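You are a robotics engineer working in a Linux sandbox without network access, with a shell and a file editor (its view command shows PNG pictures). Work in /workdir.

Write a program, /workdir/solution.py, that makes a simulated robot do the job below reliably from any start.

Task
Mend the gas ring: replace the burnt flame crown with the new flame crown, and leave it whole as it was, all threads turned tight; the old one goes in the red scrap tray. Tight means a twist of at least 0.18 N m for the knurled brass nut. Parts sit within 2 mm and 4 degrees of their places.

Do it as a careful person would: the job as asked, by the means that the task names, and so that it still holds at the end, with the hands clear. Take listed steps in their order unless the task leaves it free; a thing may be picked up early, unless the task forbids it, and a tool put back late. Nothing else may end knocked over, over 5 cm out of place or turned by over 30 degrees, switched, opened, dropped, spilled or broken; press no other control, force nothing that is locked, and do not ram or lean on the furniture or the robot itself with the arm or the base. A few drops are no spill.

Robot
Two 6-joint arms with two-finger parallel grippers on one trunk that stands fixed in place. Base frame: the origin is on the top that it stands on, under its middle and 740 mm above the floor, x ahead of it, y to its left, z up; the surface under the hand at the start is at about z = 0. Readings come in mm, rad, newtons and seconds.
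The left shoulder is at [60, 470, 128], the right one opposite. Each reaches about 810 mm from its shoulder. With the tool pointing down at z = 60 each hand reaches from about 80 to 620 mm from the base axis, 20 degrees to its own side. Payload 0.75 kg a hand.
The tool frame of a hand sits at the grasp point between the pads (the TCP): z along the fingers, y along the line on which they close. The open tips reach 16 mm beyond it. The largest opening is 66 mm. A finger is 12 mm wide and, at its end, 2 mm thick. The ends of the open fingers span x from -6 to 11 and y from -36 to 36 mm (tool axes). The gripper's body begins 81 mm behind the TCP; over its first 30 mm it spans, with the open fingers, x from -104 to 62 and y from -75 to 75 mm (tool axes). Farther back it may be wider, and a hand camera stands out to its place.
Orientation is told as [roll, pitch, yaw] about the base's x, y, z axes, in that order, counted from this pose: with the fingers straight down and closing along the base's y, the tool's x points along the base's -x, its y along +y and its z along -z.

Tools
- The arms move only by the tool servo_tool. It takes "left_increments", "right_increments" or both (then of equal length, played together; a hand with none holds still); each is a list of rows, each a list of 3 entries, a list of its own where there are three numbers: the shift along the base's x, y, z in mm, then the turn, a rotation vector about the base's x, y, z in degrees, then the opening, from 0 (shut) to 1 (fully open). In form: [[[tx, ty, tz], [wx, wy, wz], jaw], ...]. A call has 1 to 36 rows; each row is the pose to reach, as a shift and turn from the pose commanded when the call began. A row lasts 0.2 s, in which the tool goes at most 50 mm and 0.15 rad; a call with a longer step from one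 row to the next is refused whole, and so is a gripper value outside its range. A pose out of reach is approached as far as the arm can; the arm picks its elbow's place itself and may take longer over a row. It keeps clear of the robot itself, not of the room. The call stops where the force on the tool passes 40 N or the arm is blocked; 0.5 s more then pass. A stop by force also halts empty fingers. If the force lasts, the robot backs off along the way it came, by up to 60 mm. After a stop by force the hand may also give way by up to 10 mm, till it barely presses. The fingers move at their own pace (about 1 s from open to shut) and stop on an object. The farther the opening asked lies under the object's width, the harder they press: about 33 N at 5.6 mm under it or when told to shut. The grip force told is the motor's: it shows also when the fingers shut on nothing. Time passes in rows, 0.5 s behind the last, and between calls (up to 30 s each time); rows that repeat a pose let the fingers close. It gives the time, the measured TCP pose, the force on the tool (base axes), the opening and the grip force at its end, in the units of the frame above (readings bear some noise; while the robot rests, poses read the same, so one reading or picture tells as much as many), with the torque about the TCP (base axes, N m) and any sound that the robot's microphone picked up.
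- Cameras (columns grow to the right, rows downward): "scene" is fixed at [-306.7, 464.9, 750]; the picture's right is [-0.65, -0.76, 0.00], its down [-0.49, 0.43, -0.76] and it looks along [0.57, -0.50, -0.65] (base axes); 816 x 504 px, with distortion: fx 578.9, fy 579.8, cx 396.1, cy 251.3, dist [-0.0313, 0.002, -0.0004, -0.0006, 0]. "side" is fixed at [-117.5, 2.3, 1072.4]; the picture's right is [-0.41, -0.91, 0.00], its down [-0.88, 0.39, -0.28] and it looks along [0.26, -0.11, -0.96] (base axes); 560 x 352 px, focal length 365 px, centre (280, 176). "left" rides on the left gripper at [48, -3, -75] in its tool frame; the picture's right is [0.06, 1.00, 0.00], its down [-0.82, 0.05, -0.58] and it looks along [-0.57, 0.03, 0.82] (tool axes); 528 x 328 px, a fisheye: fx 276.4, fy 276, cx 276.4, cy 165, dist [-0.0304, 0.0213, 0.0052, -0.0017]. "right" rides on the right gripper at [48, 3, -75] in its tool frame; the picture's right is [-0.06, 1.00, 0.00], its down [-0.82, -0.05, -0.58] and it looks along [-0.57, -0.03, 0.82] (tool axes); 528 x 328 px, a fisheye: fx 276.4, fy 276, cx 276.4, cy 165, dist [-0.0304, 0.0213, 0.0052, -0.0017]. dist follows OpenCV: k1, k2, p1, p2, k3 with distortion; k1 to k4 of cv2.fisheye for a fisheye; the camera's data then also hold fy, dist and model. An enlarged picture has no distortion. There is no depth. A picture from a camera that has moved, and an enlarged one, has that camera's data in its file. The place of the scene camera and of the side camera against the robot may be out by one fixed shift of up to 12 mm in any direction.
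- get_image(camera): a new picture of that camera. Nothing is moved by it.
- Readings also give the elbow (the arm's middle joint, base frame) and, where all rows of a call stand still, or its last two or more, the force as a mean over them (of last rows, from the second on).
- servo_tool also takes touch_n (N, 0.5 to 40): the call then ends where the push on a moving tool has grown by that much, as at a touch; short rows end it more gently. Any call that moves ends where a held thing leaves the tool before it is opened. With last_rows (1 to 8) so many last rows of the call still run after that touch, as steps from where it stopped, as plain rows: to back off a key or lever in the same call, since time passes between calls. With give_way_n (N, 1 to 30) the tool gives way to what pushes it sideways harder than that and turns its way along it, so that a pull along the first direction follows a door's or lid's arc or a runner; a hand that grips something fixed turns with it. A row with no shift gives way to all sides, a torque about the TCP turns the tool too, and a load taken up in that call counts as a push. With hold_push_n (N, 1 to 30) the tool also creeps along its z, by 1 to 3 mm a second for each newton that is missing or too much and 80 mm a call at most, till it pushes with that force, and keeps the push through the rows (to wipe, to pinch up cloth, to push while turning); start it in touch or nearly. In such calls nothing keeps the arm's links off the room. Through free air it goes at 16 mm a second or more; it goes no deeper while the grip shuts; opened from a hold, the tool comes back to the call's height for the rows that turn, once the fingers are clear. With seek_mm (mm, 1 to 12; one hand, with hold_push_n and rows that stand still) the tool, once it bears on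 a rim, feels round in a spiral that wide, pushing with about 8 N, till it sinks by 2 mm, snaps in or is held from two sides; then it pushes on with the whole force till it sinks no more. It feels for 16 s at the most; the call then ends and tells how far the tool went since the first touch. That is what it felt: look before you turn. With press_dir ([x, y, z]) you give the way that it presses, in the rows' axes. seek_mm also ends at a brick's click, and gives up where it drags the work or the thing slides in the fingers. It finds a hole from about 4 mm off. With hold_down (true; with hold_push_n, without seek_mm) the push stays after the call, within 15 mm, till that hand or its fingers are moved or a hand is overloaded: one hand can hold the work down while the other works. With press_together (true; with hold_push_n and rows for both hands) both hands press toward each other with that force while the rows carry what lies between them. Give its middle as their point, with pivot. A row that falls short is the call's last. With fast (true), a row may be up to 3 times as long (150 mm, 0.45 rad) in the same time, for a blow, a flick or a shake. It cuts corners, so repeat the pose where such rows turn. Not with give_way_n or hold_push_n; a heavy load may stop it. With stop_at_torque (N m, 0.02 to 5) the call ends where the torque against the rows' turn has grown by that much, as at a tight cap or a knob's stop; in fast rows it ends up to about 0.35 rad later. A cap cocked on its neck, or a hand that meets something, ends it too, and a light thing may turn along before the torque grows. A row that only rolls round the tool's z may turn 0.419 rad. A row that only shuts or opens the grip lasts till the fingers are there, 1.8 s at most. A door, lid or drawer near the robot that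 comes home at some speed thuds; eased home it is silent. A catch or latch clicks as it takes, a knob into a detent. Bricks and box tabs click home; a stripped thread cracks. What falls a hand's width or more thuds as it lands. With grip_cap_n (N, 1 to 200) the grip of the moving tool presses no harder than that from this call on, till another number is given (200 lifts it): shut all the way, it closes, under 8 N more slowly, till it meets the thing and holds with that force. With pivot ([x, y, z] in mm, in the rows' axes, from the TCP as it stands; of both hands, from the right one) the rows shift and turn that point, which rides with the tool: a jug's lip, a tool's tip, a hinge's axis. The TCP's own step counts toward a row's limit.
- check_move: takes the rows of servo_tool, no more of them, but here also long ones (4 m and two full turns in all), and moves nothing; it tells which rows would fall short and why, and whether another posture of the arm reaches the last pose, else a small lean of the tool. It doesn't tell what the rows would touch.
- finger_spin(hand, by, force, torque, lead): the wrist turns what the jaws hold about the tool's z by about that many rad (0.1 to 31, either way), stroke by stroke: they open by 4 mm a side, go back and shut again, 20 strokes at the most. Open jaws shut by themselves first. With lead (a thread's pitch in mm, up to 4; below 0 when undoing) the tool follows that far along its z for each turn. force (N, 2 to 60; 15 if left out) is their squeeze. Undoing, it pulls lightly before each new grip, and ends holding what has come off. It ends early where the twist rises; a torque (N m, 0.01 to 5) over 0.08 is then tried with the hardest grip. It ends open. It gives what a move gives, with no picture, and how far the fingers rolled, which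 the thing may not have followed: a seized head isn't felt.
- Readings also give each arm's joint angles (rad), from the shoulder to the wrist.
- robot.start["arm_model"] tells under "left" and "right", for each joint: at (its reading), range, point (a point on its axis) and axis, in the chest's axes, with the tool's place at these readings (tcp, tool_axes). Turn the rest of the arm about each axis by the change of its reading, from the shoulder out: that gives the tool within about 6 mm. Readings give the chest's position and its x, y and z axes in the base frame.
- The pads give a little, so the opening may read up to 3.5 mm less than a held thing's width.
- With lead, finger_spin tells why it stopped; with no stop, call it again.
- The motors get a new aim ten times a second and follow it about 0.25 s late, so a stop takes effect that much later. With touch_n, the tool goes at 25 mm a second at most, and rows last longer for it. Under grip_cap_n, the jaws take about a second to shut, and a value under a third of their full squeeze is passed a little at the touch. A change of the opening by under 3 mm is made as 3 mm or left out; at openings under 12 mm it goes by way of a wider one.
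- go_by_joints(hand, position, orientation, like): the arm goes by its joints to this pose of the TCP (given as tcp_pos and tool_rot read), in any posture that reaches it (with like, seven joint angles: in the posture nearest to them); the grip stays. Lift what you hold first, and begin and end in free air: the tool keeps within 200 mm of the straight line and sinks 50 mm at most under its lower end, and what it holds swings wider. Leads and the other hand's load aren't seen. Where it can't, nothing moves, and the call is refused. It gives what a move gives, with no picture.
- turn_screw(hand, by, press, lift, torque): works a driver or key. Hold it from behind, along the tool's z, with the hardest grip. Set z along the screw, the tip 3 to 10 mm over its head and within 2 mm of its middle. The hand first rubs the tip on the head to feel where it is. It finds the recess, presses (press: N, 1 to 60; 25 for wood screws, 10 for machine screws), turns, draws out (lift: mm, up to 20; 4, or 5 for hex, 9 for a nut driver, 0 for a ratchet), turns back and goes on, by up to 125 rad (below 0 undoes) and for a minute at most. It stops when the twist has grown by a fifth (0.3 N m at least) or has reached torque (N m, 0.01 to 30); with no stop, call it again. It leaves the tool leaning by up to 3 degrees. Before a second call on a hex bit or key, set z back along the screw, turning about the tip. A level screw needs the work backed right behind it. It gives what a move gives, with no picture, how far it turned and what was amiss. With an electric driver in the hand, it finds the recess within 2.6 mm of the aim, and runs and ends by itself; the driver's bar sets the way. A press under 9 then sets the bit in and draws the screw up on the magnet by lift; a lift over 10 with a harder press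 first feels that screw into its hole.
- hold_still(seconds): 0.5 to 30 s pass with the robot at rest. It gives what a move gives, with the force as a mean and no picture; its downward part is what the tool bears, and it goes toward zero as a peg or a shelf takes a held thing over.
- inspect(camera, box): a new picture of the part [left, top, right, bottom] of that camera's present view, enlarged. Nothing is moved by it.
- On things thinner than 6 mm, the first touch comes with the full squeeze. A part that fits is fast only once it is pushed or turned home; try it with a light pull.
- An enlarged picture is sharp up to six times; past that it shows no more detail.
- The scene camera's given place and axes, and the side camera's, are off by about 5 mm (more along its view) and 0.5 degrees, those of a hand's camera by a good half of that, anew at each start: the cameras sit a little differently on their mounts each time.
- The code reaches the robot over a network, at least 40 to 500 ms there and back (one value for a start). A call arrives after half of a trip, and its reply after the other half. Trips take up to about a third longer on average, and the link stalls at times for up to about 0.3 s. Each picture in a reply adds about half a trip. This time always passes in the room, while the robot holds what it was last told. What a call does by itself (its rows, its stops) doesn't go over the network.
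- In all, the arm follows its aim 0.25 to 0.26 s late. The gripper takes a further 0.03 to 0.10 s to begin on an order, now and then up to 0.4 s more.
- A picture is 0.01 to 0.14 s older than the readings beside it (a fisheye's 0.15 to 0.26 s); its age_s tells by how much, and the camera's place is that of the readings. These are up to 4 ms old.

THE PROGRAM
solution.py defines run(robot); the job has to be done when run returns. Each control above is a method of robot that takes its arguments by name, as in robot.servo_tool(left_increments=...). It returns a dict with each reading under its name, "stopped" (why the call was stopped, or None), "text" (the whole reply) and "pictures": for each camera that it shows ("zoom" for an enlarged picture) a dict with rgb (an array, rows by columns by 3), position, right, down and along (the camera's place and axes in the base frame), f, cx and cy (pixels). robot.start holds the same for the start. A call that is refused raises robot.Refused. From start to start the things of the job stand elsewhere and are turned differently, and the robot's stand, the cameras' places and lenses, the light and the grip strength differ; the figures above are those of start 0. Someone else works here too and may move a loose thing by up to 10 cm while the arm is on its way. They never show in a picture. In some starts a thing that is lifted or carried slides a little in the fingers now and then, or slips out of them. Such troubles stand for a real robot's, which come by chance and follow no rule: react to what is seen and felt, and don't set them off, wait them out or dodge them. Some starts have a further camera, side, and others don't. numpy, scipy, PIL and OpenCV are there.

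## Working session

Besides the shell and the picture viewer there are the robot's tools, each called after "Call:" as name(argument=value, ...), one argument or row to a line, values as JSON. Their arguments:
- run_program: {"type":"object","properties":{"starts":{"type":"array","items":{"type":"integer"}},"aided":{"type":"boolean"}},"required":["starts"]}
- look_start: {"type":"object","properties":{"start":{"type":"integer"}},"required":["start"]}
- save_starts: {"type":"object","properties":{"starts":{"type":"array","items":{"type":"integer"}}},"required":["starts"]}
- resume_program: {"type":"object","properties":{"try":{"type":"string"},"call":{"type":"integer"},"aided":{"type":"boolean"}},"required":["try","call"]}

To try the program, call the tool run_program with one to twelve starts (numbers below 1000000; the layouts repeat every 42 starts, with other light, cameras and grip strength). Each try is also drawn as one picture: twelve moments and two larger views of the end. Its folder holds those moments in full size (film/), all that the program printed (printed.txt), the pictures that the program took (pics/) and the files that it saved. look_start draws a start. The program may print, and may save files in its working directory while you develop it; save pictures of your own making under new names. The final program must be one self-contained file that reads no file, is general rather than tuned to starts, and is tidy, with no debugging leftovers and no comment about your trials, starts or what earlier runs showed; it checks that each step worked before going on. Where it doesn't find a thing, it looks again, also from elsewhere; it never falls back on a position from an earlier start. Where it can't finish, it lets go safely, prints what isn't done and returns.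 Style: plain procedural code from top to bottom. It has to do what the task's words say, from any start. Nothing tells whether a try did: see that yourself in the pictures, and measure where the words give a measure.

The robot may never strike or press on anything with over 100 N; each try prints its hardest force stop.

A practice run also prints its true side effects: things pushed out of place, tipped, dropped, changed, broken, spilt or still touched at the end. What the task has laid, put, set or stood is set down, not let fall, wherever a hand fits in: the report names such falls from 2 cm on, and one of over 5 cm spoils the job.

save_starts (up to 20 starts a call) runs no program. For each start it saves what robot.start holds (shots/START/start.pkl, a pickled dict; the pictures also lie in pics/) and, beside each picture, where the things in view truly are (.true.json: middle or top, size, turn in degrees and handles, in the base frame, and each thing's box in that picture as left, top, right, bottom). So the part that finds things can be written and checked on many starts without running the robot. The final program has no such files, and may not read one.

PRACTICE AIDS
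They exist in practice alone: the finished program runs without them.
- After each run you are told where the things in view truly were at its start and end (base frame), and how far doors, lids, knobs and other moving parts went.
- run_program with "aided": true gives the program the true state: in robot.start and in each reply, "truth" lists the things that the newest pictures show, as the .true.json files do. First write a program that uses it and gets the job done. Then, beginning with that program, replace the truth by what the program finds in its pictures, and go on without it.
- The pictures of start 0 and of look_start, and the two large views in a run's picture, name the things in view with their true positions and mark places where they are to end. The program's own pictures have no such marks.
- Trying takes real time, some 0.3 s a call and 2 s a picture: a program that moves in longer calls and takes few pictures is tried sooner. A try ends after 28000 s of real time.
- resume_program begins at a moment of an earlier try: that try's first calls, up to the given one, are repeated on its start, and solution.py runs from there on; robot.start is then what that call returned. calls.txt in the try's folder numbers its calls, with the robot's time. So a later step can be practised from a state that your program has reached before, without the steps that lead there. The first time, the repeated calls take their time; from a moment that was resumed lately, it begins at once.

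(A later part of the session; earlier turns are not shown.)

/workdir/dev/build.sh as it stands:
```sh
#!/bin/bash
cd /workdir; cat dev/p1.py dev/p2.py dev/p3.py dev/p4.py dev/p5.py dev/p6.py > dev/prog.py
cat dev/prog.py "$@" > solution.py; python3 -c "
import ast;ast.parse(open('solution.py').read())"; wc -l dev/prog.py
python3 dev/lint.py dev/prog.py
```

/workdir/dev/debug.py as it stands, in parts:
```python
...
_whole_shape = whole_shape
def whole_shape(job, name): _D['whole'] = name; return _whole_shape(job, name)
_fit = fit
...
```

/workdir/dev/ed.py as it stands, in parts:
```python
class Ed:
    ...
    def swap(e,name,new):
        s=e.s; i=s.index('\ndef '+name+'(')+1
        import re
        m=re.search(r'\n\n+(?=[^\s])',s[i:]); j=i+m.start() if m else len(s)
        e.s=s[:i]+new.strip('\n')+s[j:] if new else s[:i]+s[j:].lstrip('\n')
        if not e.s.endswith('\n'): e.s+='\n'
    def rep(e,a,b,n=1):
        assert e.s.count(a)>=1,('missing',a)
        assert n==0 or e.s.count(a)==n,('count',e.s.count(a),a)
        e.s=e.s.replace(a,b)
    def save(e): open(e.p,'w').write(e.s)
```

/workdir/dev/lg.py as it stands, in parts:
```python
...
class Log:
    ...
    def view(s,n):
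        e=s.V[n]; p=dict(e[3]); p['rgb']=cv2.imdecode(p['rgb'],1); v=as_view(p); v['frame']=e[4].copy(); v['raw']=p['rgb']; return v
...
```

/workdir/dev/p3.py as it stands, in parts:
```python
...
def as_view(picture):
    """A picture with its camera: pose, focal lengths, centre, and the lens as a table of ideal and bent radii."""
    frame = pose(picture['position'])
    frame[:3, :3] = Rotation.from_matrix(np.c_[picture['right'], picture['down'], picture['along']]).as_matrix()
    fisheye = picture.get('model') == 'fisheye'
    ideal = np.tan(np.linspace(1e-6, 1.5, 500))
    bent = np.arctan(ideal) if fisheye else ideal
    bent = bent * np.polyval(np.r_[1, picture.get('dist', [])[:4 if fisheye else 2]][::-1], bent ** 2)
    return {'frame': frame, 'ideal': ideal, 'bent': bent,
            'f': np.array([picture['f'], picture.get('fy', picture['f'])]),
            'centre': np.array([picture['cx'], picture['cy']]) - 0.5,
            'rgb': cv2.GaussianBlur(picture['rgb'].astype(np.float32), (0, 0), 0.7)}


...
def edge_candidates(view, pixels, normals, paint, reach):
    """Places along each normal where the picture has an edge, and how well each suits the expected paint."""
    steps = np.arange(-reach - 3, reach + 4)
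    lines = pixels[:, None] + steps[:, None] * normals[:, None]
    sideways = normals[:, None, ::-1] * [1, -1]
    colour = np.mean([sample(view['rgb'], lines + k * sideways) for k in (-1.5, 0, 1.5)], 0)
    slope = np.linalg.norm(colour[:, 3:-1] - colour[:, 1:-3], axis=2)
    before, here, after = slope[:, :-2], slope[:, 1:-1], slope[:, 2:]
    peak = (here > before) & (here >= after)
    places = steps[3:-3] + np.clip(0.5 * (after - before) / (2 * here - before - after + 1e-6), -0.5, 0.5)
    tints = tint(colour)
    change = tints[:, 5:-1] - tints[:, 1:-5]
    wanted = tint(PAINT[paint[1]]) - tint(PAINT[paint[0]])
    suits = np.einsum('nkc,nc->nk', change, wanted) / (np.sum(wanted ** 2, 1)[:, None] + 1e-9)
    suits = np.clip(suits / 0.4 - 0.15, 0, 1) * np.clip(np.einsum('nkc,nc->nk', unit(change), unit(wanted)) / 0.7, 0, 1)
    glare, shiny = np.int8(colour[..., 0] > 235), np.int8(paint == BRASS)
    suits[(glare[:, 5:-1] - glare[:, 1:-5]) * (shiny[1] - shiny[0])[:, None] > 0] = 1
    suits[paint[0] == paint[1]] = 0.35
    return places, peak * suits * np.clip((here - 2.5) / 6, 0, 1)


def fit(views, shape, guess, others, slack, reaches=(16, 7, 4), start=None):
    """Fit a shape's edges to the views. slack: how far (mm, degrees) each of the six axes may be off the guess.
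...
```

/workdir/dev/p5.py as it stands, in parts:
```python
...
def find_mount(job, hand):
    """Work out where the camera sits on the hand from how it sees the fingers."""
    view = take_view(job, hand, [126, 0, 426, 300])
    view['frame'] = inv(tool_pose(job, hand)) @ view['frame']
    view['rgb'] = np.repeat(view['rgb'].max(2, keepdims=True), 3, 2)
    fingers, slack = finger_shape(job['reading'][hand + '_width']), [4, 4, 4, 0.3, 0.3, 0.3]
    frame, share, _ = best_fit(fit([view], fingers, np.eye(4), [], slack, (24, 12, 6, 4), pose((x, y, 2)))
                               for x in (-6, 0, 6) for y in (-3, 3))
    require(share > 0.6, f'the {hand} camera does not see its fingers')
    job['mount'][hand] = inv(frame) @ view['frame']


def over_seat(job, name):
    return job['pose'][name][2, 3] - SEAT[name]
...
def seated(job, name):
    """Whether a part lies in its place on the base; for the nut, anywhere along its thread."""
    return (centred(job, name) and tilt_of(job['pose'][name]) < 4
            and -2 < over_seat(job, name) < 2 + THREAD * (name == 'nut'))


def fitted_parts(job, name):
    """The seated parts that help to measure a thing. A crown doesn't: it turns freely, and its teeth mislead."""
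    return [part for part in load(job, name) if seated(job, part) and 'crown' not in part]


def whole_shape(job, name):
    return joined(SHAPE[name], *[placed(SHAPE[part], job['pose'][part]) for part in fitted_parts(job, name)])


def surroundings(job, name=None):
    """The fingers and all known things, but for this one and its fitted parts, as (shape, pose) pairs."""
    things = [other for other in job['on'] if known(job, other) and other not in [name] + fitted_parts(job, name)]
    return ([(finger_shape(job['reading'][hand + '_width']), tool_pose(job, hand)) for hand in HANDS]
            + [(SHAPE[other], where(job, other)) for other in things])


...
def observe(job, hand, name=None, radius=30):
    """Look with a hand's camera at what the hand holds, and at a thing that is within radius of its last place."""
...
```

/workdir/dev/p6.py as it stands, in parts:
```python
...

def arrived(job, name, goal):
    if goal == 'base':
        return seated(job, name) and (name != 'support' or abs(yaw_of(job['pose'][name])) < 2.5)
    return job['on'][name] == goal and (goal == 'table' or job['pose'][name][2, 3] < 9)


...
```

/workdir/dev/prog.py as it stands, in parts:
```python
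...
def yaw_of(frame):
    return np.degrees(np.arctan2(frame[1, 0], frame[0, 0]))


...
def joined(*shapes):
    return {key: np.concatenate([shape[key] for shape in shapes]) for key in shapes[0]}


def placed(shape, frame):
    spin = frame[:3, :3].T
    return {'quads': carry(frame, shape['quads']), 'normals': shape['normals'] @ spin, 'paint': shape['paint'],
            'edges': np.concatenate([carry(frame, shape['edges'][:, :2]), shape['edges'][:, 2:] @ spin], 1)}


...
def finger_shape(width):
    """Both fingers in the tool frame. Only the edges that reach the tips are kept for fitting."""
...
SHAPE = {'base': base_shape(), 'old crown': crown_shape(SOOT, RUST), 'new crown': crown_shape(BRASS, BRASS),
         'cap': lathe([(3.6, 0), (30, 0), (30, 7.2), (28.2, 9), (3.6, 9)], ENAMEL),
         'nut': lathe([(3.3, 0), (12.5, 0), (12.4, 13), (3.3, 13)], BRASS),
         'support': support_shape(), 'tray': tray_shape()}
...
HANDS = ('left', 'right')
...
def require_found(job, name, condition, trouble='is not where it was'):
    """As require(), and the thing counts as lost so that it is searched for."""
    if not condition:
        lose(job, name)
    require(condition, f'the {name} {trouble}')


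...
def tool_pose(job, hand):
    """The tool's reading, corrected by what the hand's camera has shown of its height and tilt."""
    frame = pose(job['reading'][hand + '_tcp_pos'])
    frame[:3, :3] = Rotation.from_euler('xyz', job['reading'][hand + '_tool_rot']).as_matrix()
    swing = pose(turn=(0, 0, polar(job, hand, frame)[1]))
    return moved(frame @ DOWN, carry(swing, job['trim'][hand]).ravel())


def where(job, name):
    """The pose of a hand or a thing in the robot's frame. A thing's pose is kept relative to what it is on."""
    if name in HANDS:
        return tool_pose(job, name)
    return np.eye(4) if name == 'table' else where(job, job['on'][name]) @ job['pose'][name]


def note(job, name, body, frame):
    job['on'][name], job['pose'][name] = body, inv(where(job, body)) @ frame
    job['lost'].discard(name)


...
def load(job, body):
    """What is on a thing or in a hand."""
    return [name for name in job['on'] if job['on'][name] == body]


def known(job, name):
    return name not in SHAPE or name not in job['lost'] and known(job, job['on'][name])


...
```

View /tmp/m.png

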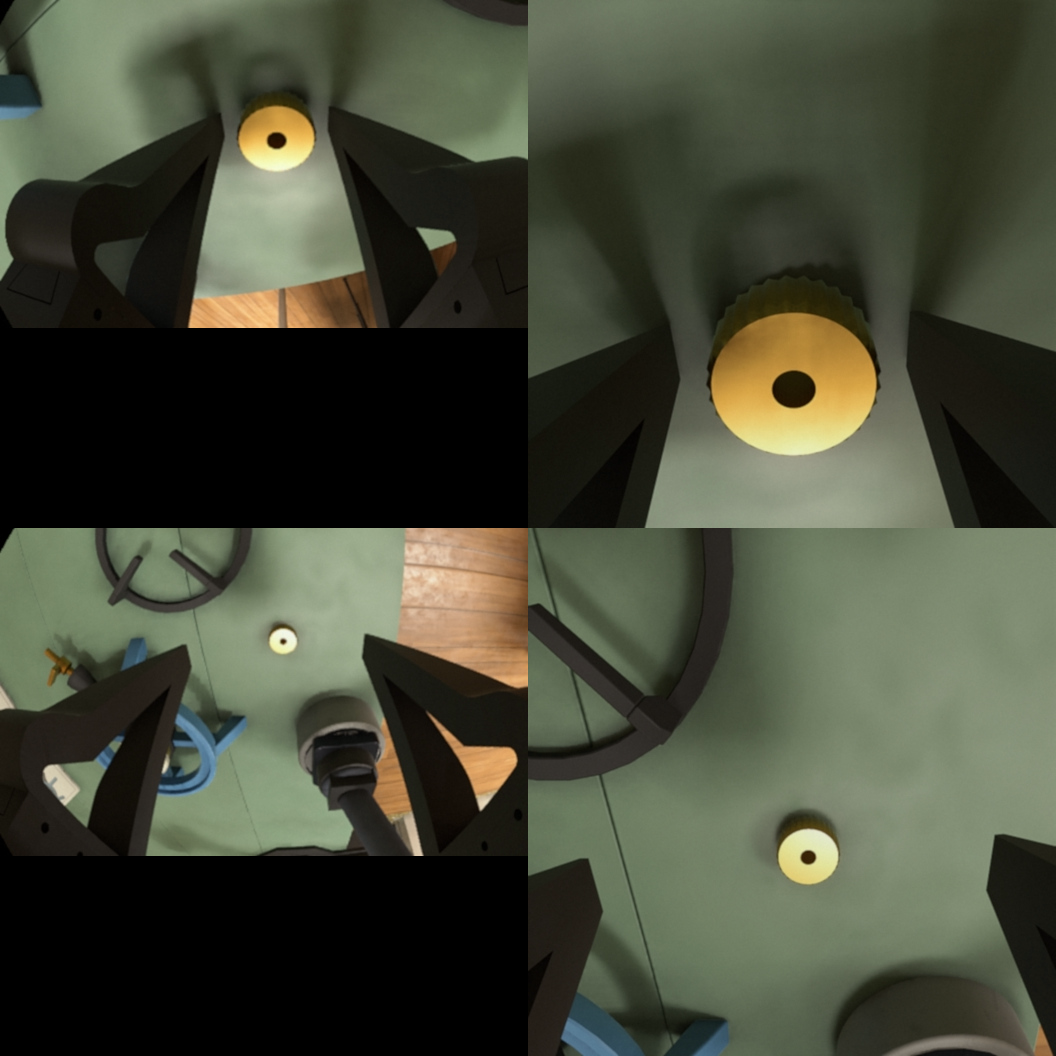

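```bash
cd /workdir; export OPENBLAS_NUM_THREADS=1; cp dev/p3.py dev/old/p3_034.py; cp dev/p5.py dev/old/p5_034.py; cp dev/p6.py dev/old/p6_034.py
cat > /tmp/e.py <<'E'
import sys; sys.path.insert(0,'dev')
from ed import Ed
e=Ed('dev/p3.py')
e.rep("""    return {'frame': frame, 'ideal': ideal, 'bent': bent,
            'f': np.array([picture['f'], picture.get('fy', picture['f'])]),
            'centre': np.array([picture['cx'], picture['cy']]) - 0.5,
            'rgb': cv2.GaussianBlur(picture['rgb'].astype(np.float32), (0, 0), 0.7)}
""","""    rgb = cv2.GaussianBlur(picture['rgb'].astype(np.float32), (0, 0), 0.7)
    return {'frame': frame, 'ideal': ideal, 'bent': bent, 'rgb': rgb, 'glare': max(0.92 * rgb[..., 0].max(), 180),
            'f': np.array([picture['f'], picture.get('fy', picture['f'])]),
            'centre': np.array([picture['cx'], picture['cy']]) - 0.5}
""")
e.rep("np.int8(colour[..., 0] > 235)","np.int8(colour[..., 0] > view['glare'])")
e.save()
e=Ed('dev/p5.py')
e.swap('fitted_parts','''
def fitted_parts(job, name, but=None):
    """The seated parts that help to measure a thing. A crown doesn't: it turns freely, and its teeth mislead."""
    return [part for part in load(job, name) if seated(job, part) and 'crown' not in part and part != but]
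''')
e.swap('whole_shape','''
def whole_shape(job, name, but=None):
    return joined(SHAPE[name], *[placed(SHAPE[part], job['pose'][part]) for part in fitted_parts(job, name, but)])
''')
e.swap('surroundings','''
def surroundings(job, name=None, but=None):
    """The fingers and all known things that aren't in whole_shape(), as (shape, pose) pairs."""
    whole = [name] + fitted_parts(job, name, but)
    return ([(finger_shape(job['reading'][hand + '_width']), tool_pose(job, hand)) for hand in HANDS]
            + [(SHAPE[other], where(job, other)) for other in job['on'] if known(job, other) and other not in whole])
''')
e.rep("""    frame, share, _ = best
    require_found(job, name, share > 0.45)
""","""    frame, share, _ = best
    if share > 0.3 and 'support' in fitted_parts(job, name):  # it has play in the rim and would pull the fit along
        note(job, name, 'table', frame)
        shape, others = whole_shape(job, name, 'support'), surroundings(job, name, 'support')
        frame, share, _ = fit(views, shape, frame, others, slack, reaches)
    require_found(job, name, share > 0.45)
""")
e.save()
e=Ed('dev/p6.py')
e.rep("""        return seated(job, name) and (name != 'support' or abs(yaw_of(job['pose'][name])) < 2.5)
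    return job['on'][name] == goal and (goal == 'table' or job['pose'][name][2, 3] < 9)
""","""        return seated(job, name) and (name != 'support' or np.hypot(*frame[:2, 3]) < 1.4 and abs(yaw_of(frame)) < 2.5)
    return job['on'][name] == goal and (goal == 'table' or frame[2, 3] < 9)
""")
e.rep("""def arrived(job, name, goal):
""","""def arrived(job, name, goal):
    frame = job['pose'][name]
""")
e.save()
E
python3 /tmp/e.py && dev/build.sh dev/debug.py
cat > dev/supeval.py <<'E'
# replay the look after the support has been let go
import sys,copy; sys.path.insert(0,'/workdir/dev')
from lg import *
rec=[]; _fit=prog.fit
def fit2(views,shape,*a,**k):
    r=_fit(views,shape,*a,**k); w=[n for n,s in SHAPE.items() if s is shape]; rec.append('%s%.2f'%((w[0][0] if w else '+'),r[1])); return r
prog.fit=fit2
for run in sys.argv[1:]:
    g=Log(run); E=[e for e in g.L if e[0]=='enter']
    for k,e in enumerate(E):
        if e[2]=='let_go' and e[3][3]=='base' and e[3][2]=='support':
            ob=[x for x in E[k:] if x[2]=='observe'][0]; n=ob[1]+1
            job=copy.deepcopy(g.job(n)); vs=[g.view(n),g.view(n+1)]; prog.take_view=lambda *a: vs.pop(0); rec.clear()
            held=job['pose']['support'][:2,3].copy()
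            prog.observe(job,ob[3][1],'support'); R=job['pose']['base'][:2,:2]; tr=g.V[n+1][6]; s=''
            if tr:
                r=tr['ring']; stud=np.array(r[0])-40.3*np.array([np.cos(np.radians(r[2])),np.sin(np.radians(r[2]))]); s='T %4.1f %4.1f'%tuple(np.array(tr['support'][0])-stud)+' vs nut %s'%(np.array(tr['support'][0])-tr['nut'][0])
            P=job['pose']['support']
            print(run[5:],'held %4.1f %4.1f seen %4.1f %4.1f |%.1f| yaw %4.1f'%(*(R@held),*(R@P[:2,3]),np.hypot(*P[:2,3]),yaw_of(P)),s,arrived(job,'support','base'),' '.join(rec[:1]+rec[-3:]))
E
python3 dev/supeval.py runs/033_* runs/034_*
```

```text
1197 dev/prog.py
unused: ['run'] long lines: []
033_start16 held  0.2 -1.1 seen  0.2 -0.9 |1.0| yaw  0.1 T  1.0 -1.0 vs nut [ 1. -1.] True +0.82 +0.83 s0.84 s0.77
033_start26 held  0.8 -0.7 seen  1.0 -0.3 |1.1| yaw -0.5 T  0.8 -0.5 vs nut [1. 0.] True +0.79 +0.85 s0.85 s0.82
033_start3 held  0.1  0.8 seen  0.1  0.6 |0.6| yaw  0.0 T -0.7  1.1 vs nut [0. 1.] True +0.89 +0.87 s0.93 s0.88
033_start4 held  0.2  0.5 seen  0.1  0.5 |0.5| yaw -0.2 T -0.0 -0.1 vs nut [0. 1.] True +0.86 +0.89 s0.83 s0.83
033_start5 held -0.0 -0.2 seen -0.1 -0.2 |0.3| yaw  0.0 T -0.1 -0.3 vs nut [0. 0.] True +0.88 +0.88 s0.88 s0.86
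033_start6 held -0.1 -1.0 seen  0.9  0.1 |0.9| yaw  0.1 T  0.9 -0.2 vs nut [1. 0.] True +0.54 +0.82 s0.88 s0.87
034_start49 held  1.2 -1.7 seen -0.6  0.0 |0.6| yaw  0.0 T -0.2 -0.4 vs nut [-1.  0.] True +0.85 +0.85 s0.89 s0.87
034_start51 held  0.1 -0.0 seen  0.4  0.5 |0.6| yaw  0.2 T -0.7  0.6 vs nut [0. 0.] True +0.86 +0.81 s0.94 s0.67
034_start52 held  0.3  0.1 seen  0.3  0.2 |0.3| yaw  0.1 T -0.5  0.6 vs nut [0. 0.] True +0.91 +0.91 s0.91 s0.91
034_start53 held  0.1 -0.2 seen -0.0 -0.0 |0.1| yaw  0.4 T  0.2 -0.1 vs nut [0. 0.] True +0.88 +0.89 s0.90 s0.91
034_start54 held  0.6  0.0 seen  0.6 -0.1 |0.6| yaw -0.5 T  0.7 -0.2 vs nut [0. 0.] True +0.88 +0.85 s0.92 s0.89
034_start55 held  0.1  0.2 seen  0.0  0.2 |0.2| yaw -0.3 T  0.4  0.7 vs nut [0. 1.] True +0.91 +0.91 s0.92 s0.92
034_start59 held  0.8  0.4 seen -0.6 -2.2 |2.3| yaw  0.1 T -0.1 -1.9 vs nut [ 0. -2.] False +0.46 +0.46 +0.82 s0.91
034_start60 held  0.5  0.4 seen  0.4  0.2 |0.5| yaw  0.3 T  0.0 -0.7 vs nut [0. 0.] True +0.90 +0.91 s0.92 s0.92
034_start63 held -0.3 -0.5 seen -0.2 -0.3 |0.3| yaw -0.5 T -0.5  0.5 vs nut [0. 0.] True +0.80 +0.79 s0.81 s0.72
034_start64 held -0.3 -0.3 seen  0.3  0.2 |0.4| yaw  0.1 T  0.5  0.8 vs nut [1. 0.] True +0.65 +0.88 s0.89 s0.89
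```

```bash
cd /workdir; export OPENBLAS_NUM_THREADS=1; sleep 5; timeout 560 python3 dev/tobs.py runs/034_start59 runs/030_start8 runs/033_start6 nut support | cut -c1-150
```

```text
support table   body support   15 wide 2 0.74/1529(6:23) 0.86/1156(6:40) 0.87/1009(6:18) med 0.90
support table   part support   12 wide 0 0.81/554(6:23) 0.85/523(6:27) 0.86/613(59:17) med 0.88
support table   held support   3 wide 0 0.79/389(59:60) 0.87/319(8:52) 0.88/371(6:55) med 0.87
nut table       body nut       50 wide 9 0.55/145(6:189) 0.57/119(8:191) 0.63/116(59:212) med 0.76
nut table       part nut       38 wide 0 0.55/143(6:189) 0.56/142(6:196) 0.57/143(6:146) med 0.64
nut table       held nut       3 wide 0 0.53/91(6:220) 0.64/90(59:198) 0.66/89(8:176) med 0.64
nut base        body nut       54 wide 5 0.54/138(59:530) 0.55/147(59:784) 0.55/145(59:698) med 0.77
nut base        held nut       10 wide 0 0.49/95(59:586) 0.52/98(6:551) 0.54/93(59:583) med 0.59
nut base        body base      10 wide 3 0.82/731(59:621) 0.82/708(59:607) 0.83/810(59:586) med 0.89
nut base        part nut       34 wide 0 0.54/147(59:707) 0.55/148(59:784) 0.55/146(6:637) med 0.60
support base    body support   10 wide 2 0.82/849(59:891) 0.82/880(6:863) 0.88/632(6:789) med 0.89
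support base    held support   10 wide 0 0.86/345(59:884) 0.88/337(59:854) 0.88/282(6:825) med 0.91
support base    body base      10 wide 0 0.85/681(59:884) 0.86/628(6:856) 0.86/616(59:866) med 0.88
support base    part support   2 wide 0 0.88/531(6:863) 0.91/602(59:891) med 0.91
nut table       body ?         1 wide 1 0.58/92(6:220) med 0.58
```

Call:
run_program(
  starts=[59,65,66,67,69,70,71,56,61,62],
  aided=true,
)

```text
start 59: the program ran to its end; ended at 18 s after 17 calls; force stops 0; side effects: none; picture: runs/035_start59/film.png
truly, at the start (base frame, mm): cast iron gas ring middle [244.0, -61.0, 41.0], turned -50.0 degrees; new flame crown middle [297.0, 404.0, 7.0], turned 39.0 degrees; enamel burner cap middle [218.0, -30.0, 65.0], turned -50.0 degrees; pan support middle [218.0, -30.0, 75.0], turned -50.0 degrees; knurled brass nut middle [218.0, -30.0, 76.0], turned -50.0 degrees; burnt flame crown middle [218.0, -30.0, 53.0], turned -50.0 degrees; scrap top [229.0, -427.0, 4.0], turned -85.0 degrees; leaflet middle [608.0, -48.0, 133.0], turned -85.0 degrees; red scrap tray middle [229.0, -427.0, 13.0], turned -85.0 degrees
truly, at the end (base frame, mm): cast iron gas ring middle [244.0, -61.0, 41.0], turned -50.0 degrees; new flame crown middle [297.0, 404.0, 7.0], turned 39.0 degrees; enamel burner cap middle [218.0, -30.0, 65.0], turned -50.0 degrees; pan support middle [218.0, -30.0, 75.0], turned -50.0 degrees; knurled brass nut middle [218.0, -30.0, 76.0], turned -50.0 degrees; burnt flame crown middle [218.0, -30.0, 53.0], turned -50.0 degrees; scrap top [229.0, -427.0, 4.0], turned -85.0 degrees; short mould end middle [360.0, 582.0, 35.0], turned 0.0 degrees; leaflet middle [608.0, -48.0, 133.0], turned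 -85.0 degrees; draining block middle [360.0, 610.0, 10.0], turned -90.0 degrees; short mould end middle [360.0, 638.0, 35.0], turned 0.0 degrees; red scrap tray middle [229.0, -427.0, 13.0], turned -85.0 degrees
TypeError: whole_shape() takes 2 positional arguments but 3 were given
calls 17 cpu 4

start 65: the program ran to its end; ended at 21 s after 18 calls; force stops 0; side effects: none; picture: runs/035_start65/film.png
truly, at the start (base frame, mm): cast iron gas ring middle [229.0, 41.0, 41.0], turned -128.0 degrees; new flame crown middle [264.0, 316.0, 7.0], turned 33.0 degrees; enamel burner cap middle [254.0, 73.0, 65.0], turned -128.0 degrees; pan support middle [254.0, 73.0, 75.0], turned -128.0 degrees; knurled brass nut middle [254.0, 73.0, 76.0], turned -128.0 degrees; burnt flame crown middle [254.0, 73.0, 53.0], turned -128.0 degrees; scrap top [243.0, -349.0, 4.0], turned -70.0 degrees; leaflet middle [512.0, -127.0, 133.0], turned -84.0 degrees; red scrap tray middle [243.0, -349.0, 13.0], turned -70.0 degrees; short mould end middle [310.0, 582.0, 35.0], turned 0.0 degrees; draining block middle [310.0, 610.0, 10.0], turned -90.0 degrees
truly, at the end (base frame, mm): cast iron gas ring middle [229.0, 41.0, 41.0], turned -128.0 degrees; new flame crown middle [264.0, 316.0, 7.0], turned 33.0 degrees; enamel burner cap middle [254.0, 73.0, 65.0], turned -128.0 degrees; pan support middle [254.0, 73.0, 75.0], turned -128.0 degrees; knurled brass nut middle [254.0, 73.0, 76.0], turned -128.0 degrees; burnt flame crown middle [254.0, 73.0, 53.0], turned -128.0 degrees; scrap top [243.0, -349.0, 4.0], turned -70.0 degrees; red scrap tray middle [243.0, -349.0, 13.0], turned -70.0 degrees; leaflet middle [512.0, -127.0, 133.0], turned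 -84.0 degrees
TypeError: whole_shape() takes 2 positional arguments but 3 were given
calls 18 cpu 5

start 66: the program ran to its end; ended at 19 s after 16 calls; force stops 0; side effects: none; picture: runs/035_start66/film.png
truly, at the start (base frame, mm): cast iron gas ring middle [246.0, -38.0, 41.0], turned -33.0 degrees; new flame crown middle [295.0, 339.0, 7.0], turned 34.0 degrees; enamel burner cap middle [212.0, -16.0, 65.0], turned -33.0 degrees; pan support middle [212.0, -16.0, 75.0], turned -33.0 degrees; knurled brass nut middle [212.0, -16.0, 76.0], turned -33.0 degrees; burnt flame crown middle [212.0, -16.0, 53.0], turned -33.0 degrees; scrap top [256.0, -308.0, 4.0], turned -94.0 degrees; red scrap tray middle [256.0, -308.0, 13.0], turned -94.0 degrees; leaflet middle [577.0, 99.0, 133.0], turned -89.0 degrees
truly, at the end (base frame, mm): cast iron gas ring middle [246.0, -38.0, 41.0], turned -33.0 degrees; new flame crown middle [295.0, 339.0, 7.0], turned 34.0 degrees; enamel burner cap middle [212.0, -16.0, 65.0], turned -33.0 degrees; pan support middle [212.0, -16.0, 75.0], turned -33.0 degrees; knurled brass nut middle [212.0, -16.0, 76.0], turned -33.0 degrees; burnt flame crown middle [212.0, -16.0, 53.0], turned -33.0 degrees; scrap top [256.0, -308.0, 4.0], turned -94.0 degrees; red scrap tray middle [256.0, -308.0, 13.0], turned -94.0 degrees; short mould end middle [360.0, 582.0, 35.0], turned 0.0 degrees; leaflet middle [577.0, 99.0, 133.0], turned -89.0 degrees; draining block middle [360.0, 610.0, 10.0], turned -90.0 degrees; short mould end middle [360.0, 638.0, 35.0], turned 0.0 degrees
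TypeError: whole_shape() takes 2 positional arguments but 3 were given
calls 16 cpu 5

start 67: the program ran to its end; ended at 19 s after 19 calls; force stops 0; side effects: none; picture: runs/035_start67/film.png
truly, at the start (base frame, mm): cast iron gas ring middle [285.0, 27.0, 41.0], turned -95.0 degrees; new flame crown middle [309.0, 241.0, 7.0], turned 109.0 degrees; enamel burner cap middle [288.0, 67.0, 65.0], turned -95.0 degrees; pan support middle [288.0, 67.0, 75.0], turned -95.0 degrees; knurled brass nut middle [288.0, 67.0, 76.0], turned -95.0 degrees; burnt flame crown middle [288.0, 67.0, 53.0], turned -95.0 degrees; scrap top [318.0, -347.0, 4.0], turned -114.0 degrees; leaflet middle [580.0, 92.0, 133.0], turned -101.0 degrees; red scrap tray middle [318.0, -347.0, 13.0], turned -114.0 degrees
truly, at the end (base frame, mm): cast iron gas ring middle [285.0, 27.0, 41.0], turned -95.0 degrees; new flame crown middle [309.0, 241.0, 7.0], turned 109.0 degrees; enamel burner cap middle [288.0, 67.0, 65.0], turned -95.0 degrees; pan support middle [288.0, 67.0, 75.0], turned -95.0 degrees; knurled brass nut middle [288.0, 67.0, 76.0], turned -95.0 degrees; burnt flame crown middle [288.0, 67.0, 53.0], turned -95.0 degrees; scrap top [318.0, -347.0, 4.0], turned -114.0 degrees; red scrap tray middle [318.0, -347.0, 13.0], turned -114.0 degrees; leaflet middle [580.0, 92.0, 133.0], turned -101.0 degrees
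TypeError: whole_shape() takes 2 positional arguments but 3 were given
calls 19 cpu 5

start 69: the program ran to its end; ended at 21 s after 19 calls; force stops 0; side effects: none; picture: runs/035_start69/film.png
truly, at the start (base frame, mm): cast iron gas ring middle [288.0, -96.0, 41.0], turned -36.0 degrees; new flame crown middle [271.0, 300.0, 7.0], turned -124.0 degrees; enamel burner cap middle [256.0, -73.0, 65.0], turned -36.0 degrees; pan support middle [256.0, -73.0, 75.0], turned -36.0 degrees; knurled brass nut middle [256.0, -73.0, 76.0], turned -36.0 degrees; burnt flame crown middle [256.0, -73.0, 53.0], turned -36.0 degrees; scrap top [361.0, -422.0, 4.0], turned -116.0 degrees; leaflet middle [606.0, -30.0, 133.0], turned -96.0 degrees; red scrap tray middle [361.0, -422.0, 13.0], turned -116.0 degrees
truly, at the end (base frame, mm): cast iron gas ring middle [288.0, -96.0, 41.0], turned -36.0 degrees; new flame crown middle [271.0, 300.0, 7.0], turned -124.0 degrees; enamel burner cap middle [256.0, -73.0, 65.0], turned -36.0 degrees; pan support middle [256.0, -73.0, 75.0], turned -36.0 degrees; knurled brass nut middle [256.0, -73.0, 76.0], turned -36.0 degrees; burnt flame crown middle [256.0, -73.0, 53.0], turned -36.0 degrees; scrap top [361.0, -422.0, 4.0], turned -116.0 degrees; leaflet middle [606.0, -30.0, 133.0], turned -96.0 degrees; short mould end middle [360.0, 582.0, 35.0], turned 0.0 degrees; draining block middle [360.0, 610.0, 10.0], turned -90.0 degrees; short mould end middle [360.0, 638.0, 35.0], turned 0.0 degrees; red scrap tray middle [361.0, -422.0, 13.0], turned -116.0 degrees
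TypeError: whole_shape() takes 2 positional arguments but 3 were given
calls 19 cpu 4

start 70: the program ran to its end; ended at 22 s after 16 calls; force stops 0; side effects: none; picture: runs/035_start70/film.png
truly, at the start (base frame, mm): cast iron gas ring middle [333.0, 14.0, 41.0], turned -71.0 degrees; new flame crown middle [416.0, 393.0, 7.0], turned -75.0 degrees; enamel burner cap middle [320.0, 51.0, 65.0], turned -71.0 degrees; pan support middle [320.0, 51.0, 75.0], turned -71.0 degrees; knurled brass nut middle [320.0, 51.0, 76.0], turned -71.0 degrees; burnt flame crown middle [320.0, 51.0, 53.0], turned -71.0 degrees; scrap top [227.0, -388.0, 4.0], turned -56.0 degrees; short mould end middle [360.0, 532.0, 35.0], turned 0.0 degrees; leaflet middle [583.0, -135.0, 133.0], turned -91.0 degrees; draining block middle [360.0, 560.0, 10.0], turned -90.0 degrees; short mould end middle [360.0, 588.0, 35.0], turned 0.0 degrees; red scrap tray middle [227.0, -388.0, 13.0], turned -56.0 degrees
truly, at the end (base frame, mm): cast iron gas ring middle [333.0, 14.0, 41.0], turned -71.0 degrees; new flame crown middle [416.0, 393.0, 7.0], turned -75.0 degrees; enamel burner cap middle [320.0, 51.0, 65.0], turned -71.0 degrees; pan support middle [320.0, 51.0, 75.0], turned -71.0 degrees; knurled brass nut middle [320.0, 51.0, 76.0], turned -71.0 degrees; burnt flame crown middle [320.0, 51.0, 53.0], turned -71.0 degrees; scrap top [227.0, -388.0, 4.0], turned -56.0 degrees; red scrap tray middle [227.0, -388.0, 13.0], turned -56.0 degrees; leaflet middle [583.0, -135.0, 133.0], turned -91.0 degrees
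TypeError: whole_shape() takes 2 positional arguments but 3 were given
calls 16 cpu 4

start 71: the program ran to its end; ended at 25 s after 17 calls; force stops 0; side effects: none; picture: runs/035_start71/film.png
truly, at the start (base frame, mm): cast iron gas ring middle [322.0, -150.0, 41.0], turned -106.0 degrees; new flame crown middle [362.0, 368.0, 7.0], turned 100.0 degrees; enamel burner cap middle [333.0, -111.0, 65.0], turned -106.0 degrees; pan support middle [333.0, -111.0, 75.0], turned -106.0 degrees; knurled brass nut middle [333.0, -111.0, 76.0], turned -106.0 degrees; burnt flame crown middle [333.0, -111.0, 53.0], turned -106.0 degrees; scrap top [378.0, -397.0, 4.0], turned -67.0 degrees; red scrap tray middle [378.0, -397.0, 13.0], turned -67.0 degrees; leaflet middle [579.0, 7.0, 133.0], turned -92.0 degrees
truly, at the end (base frame, mm): cast iron gas ring middle [322.0, -150.0, 41.0], turned -106.0 degrees; new flame crown middle [362.0, 368.0, 7.0], turned 100.0 degrees; enamel burner cap middle [333.0, -111.0, 65.0], turned -106.0 degrees; pan support middle [333.0, -111.0, 75.0], turned -106.0 degrees; knurled brass nut middle [333.0, -111.0, 76.0], turned -106.0 degrees; burnt flame crown middle [333.0, -111.0, 53.0], turned -106.0 degrees; scrap top [378.0, -397.0, 4.0], turned -67.0 degrees; leaflet middle [579.0, 7.0, 133.0], turned -92.0 degrees; short mould end middle [360.0, 582.0, 35.0], turned 0.0 degrees; red scrap tray middle [378.0, -397.0, 13.0], turned -67.0 degrees; draining block middle [360.0, 610.0, 10.0], turned -90.0 degrees; short mould end middle [360.0, 638.0, 35.0], turned 0.0 degrees
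TypeError: whole_shape() takes 2 positional arguments but 3 were given
calls 17 cpu 4

start 56: the program ran to its end; ended at 18 s after 16 calls; force stops 0; side effects: none; picture: runs/035_start56/film.png
truly, at the start (base frame, mm): cast iron gas ring middle [277.0, -18.0, 41.0], turned -68.0 degrees; new flame crown middle [196.0, 410.0, 7.0], turned 12.0 degrees; enamel burner cap middle [262.0, 19.0, 65.0], turned -68.0 degrees; pan support middle [262.0, 19.0, 75.0], turned -68.0 degrees; knurled brass nut middle [262.0, 19.0, 76.0], turned -68.0 degrees; burnt flame crown middle [262.0, 19.0, 53.0], turned -68.0 degrees; scrap top [241.0, -357.0, 4.0], turned -107.0 degrees; leaflet middle [561.0, -92.0, 133.0], turned -79.0 degrees; red scrap tray middle [241.0, -357.0, 13.0], turned -107.0 degrees; short mould end middle [360.0, 532.0, 35.0], turned 0.0 degrees
truly, at the end (base frame, mm): cast iron gas ring middle [277.0, -18.0, 41.0], turned -68.0 degrees; new flame crown middle [196.0, 410.0, 7.0], turned 12.0 degrees; enamel burner cap middle [262.0, 19.0, 65.0], turned -68.0 degrees; pan support middle [262.0, 19.0, 75.0], turned -68.0 degrees; knurled brass nut middle [262.0, 19.0, 76.0], turned -68.0 degrees; scrap top [241.0, -357.0, 4.0], turned -107.0 degrees; red scrap tray middle [241.0, -357.0, 13.0], turned -107.0 degrees; leaflet middle [561.0, -92.0, 133.0], turned -79.0 degrees
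TypeError: whole_shape() takes 2 positional arguments but 3 were given
calls 16 cpu 3

start 61: the program ran to its end; ended at 19 s after 19 calls; force stops 0; side effects: none; picture: runs/035_start61/film.png
truly, at the start (base frame, mm): cast iron gas ring middle [313.0, -99.0, 41.0], turned -119.0 degrees; new flame crown middle [275.0, 178.0, 7.0], turned 151.0 degrees; enamel burner cap middle [333.0, -64.0, 65.0], turned -119.0 degrees; pan support middle [333.0, -64.0, 75.0], turned -119.0 degrees; knurled brass nut middle [333.0, -64.0, 76.0], turned -119.0 degrees; burnt flame crown middle [333.0, -64.0, 53.0], turned -119.0 degrees; scrap top [295.0, -396.0, 4.0], turned -60.0 degrees; red scrap tray middle [295.0, -396.0, 13.0], turned -60.0 degrees; leaflet middle [586.0, -155.0, 133.0], turned -88.0 degrees
truly, at the end (base frame, mm): cast iron gas ring middle [313.0, -99.0, 41.0], turned -119.0 degrees; new flame crown middle [275.0, 178.0, 7.0], turned 151.0 degrees; enamel burner cap middle [333.0, -64.0, 65.0], turned -119.0 degrees; pan support middle [333.0, -64.0, 75.0], turned -119.0 degrees; knurled brass nut middle [333.0, -64.0, 76.0], turned -119.0 degrees; burnt flame crown middle [333.0, -64.0, 53.0], turned -119.0 degrees; scrap top [295.0, -396.0, 4.0], turned -60.0 degrees; leaflet middle [586.0, -155.0, 133.0], turned -88.0 degrees; short mould end middle [360.0, 532.0, 35.0], turned 0.0 degrees; short mould end middle [360.0, 588.0, 35.0], turned 0.0 degrees; draining block middle [360.0, 560.0, 10.0], turned -90.0 degrees; red scrap tray middle [295.0, -396.0, 13.0], turned -60.0 degrees
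TypeError: whole_shape() takes 2 positional arguments but 3 were given
calls 19 cpu 4

start 62: the program ran to its end; ended at 22 s after 18 calls; force stops 0; side effects: none; picture: runs/035_start62/film.png
truly, at the start (base frame, mm): cast iron gas ring middle [245.0, 15.0, 41.0], turned -70.0 degrees; new flame crown middle [212.0, 215.0, 7.0], turned 171.0 degrees; enamel burner cap middle [231.0, 53.0, 65.0], turned -70.0 degrees; pan support middle [231.0, 53.0, 75.0], turned -70.0 degrees; knurled brass nut middle [231.0, 53.0, 76.0], turned -70.0 degrees; burnt flame crown middle [231.0, 53.0, 53.0], turned -70.0 degrees; scrap top [323.0, -348.0, 4.0], turned -107.0 degrees; leaflet middle [575.0, -7.0, 133.0], turned -91.0 degrees; red scrap tray middle [323.0, -348.0, 13.0], turned -107.0 degrees
truly, at the end (base frame, mm): cast iron gas ring middle [245.0, 15.0, 41.0], turned -70.0 degrees; new flame crown middle [212.0, 215.0, 7.0], turned 171.0 degrees; enamel burner cap middle [231.0, 53.0, 65.0], turned -70.0 degrees; pan support middle [231.0, 53.0, 75.0], turned -70.0 degrees; knurled brass nut middle [231.0, 53.0, 76.0], turned -70.0 degrees; burnt flame crown middle [231.0, 53.0, 53.0], turned -70.0 degrees; scrap top [323.0, -348.0, 4.0], turned -107.0 degrees; red scrap tray middle [323.0, -348.0, 13.0], turned -107.0 degrees; leaflet middle [575.0, -7.0, 133.0], turned -91.0 degrees
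TypeError: whole_shape() takes 2 positional arguments but 3 were given
calls 18 cpu 5
```

```bash
cd /workdir; export OPENBLAS_NUM_THREADS=1; sed -i "s/def whole_shape(job, name): _D\['whole'\] = name; return _whole_shape(job, name)/def whole_shape(job, name, *a): _D['whole'] = name; return _whole_shape(job, name, *a)/" dev/debug.py; grep -n "def whole_shape" dev/debug.py; dev/build.sh dev/debug.py; rm -rf runs/035_*; df -h /workdir | tail -1
```

```text
59:def whole_shape(job, name, *a): _D['whole'] = name; return _whole_shape(job, name, *a)
1197 dev/prog.py
unused: ['run'] long lines: []
/dev/vda        252G  6.5G   75G   8% /
```

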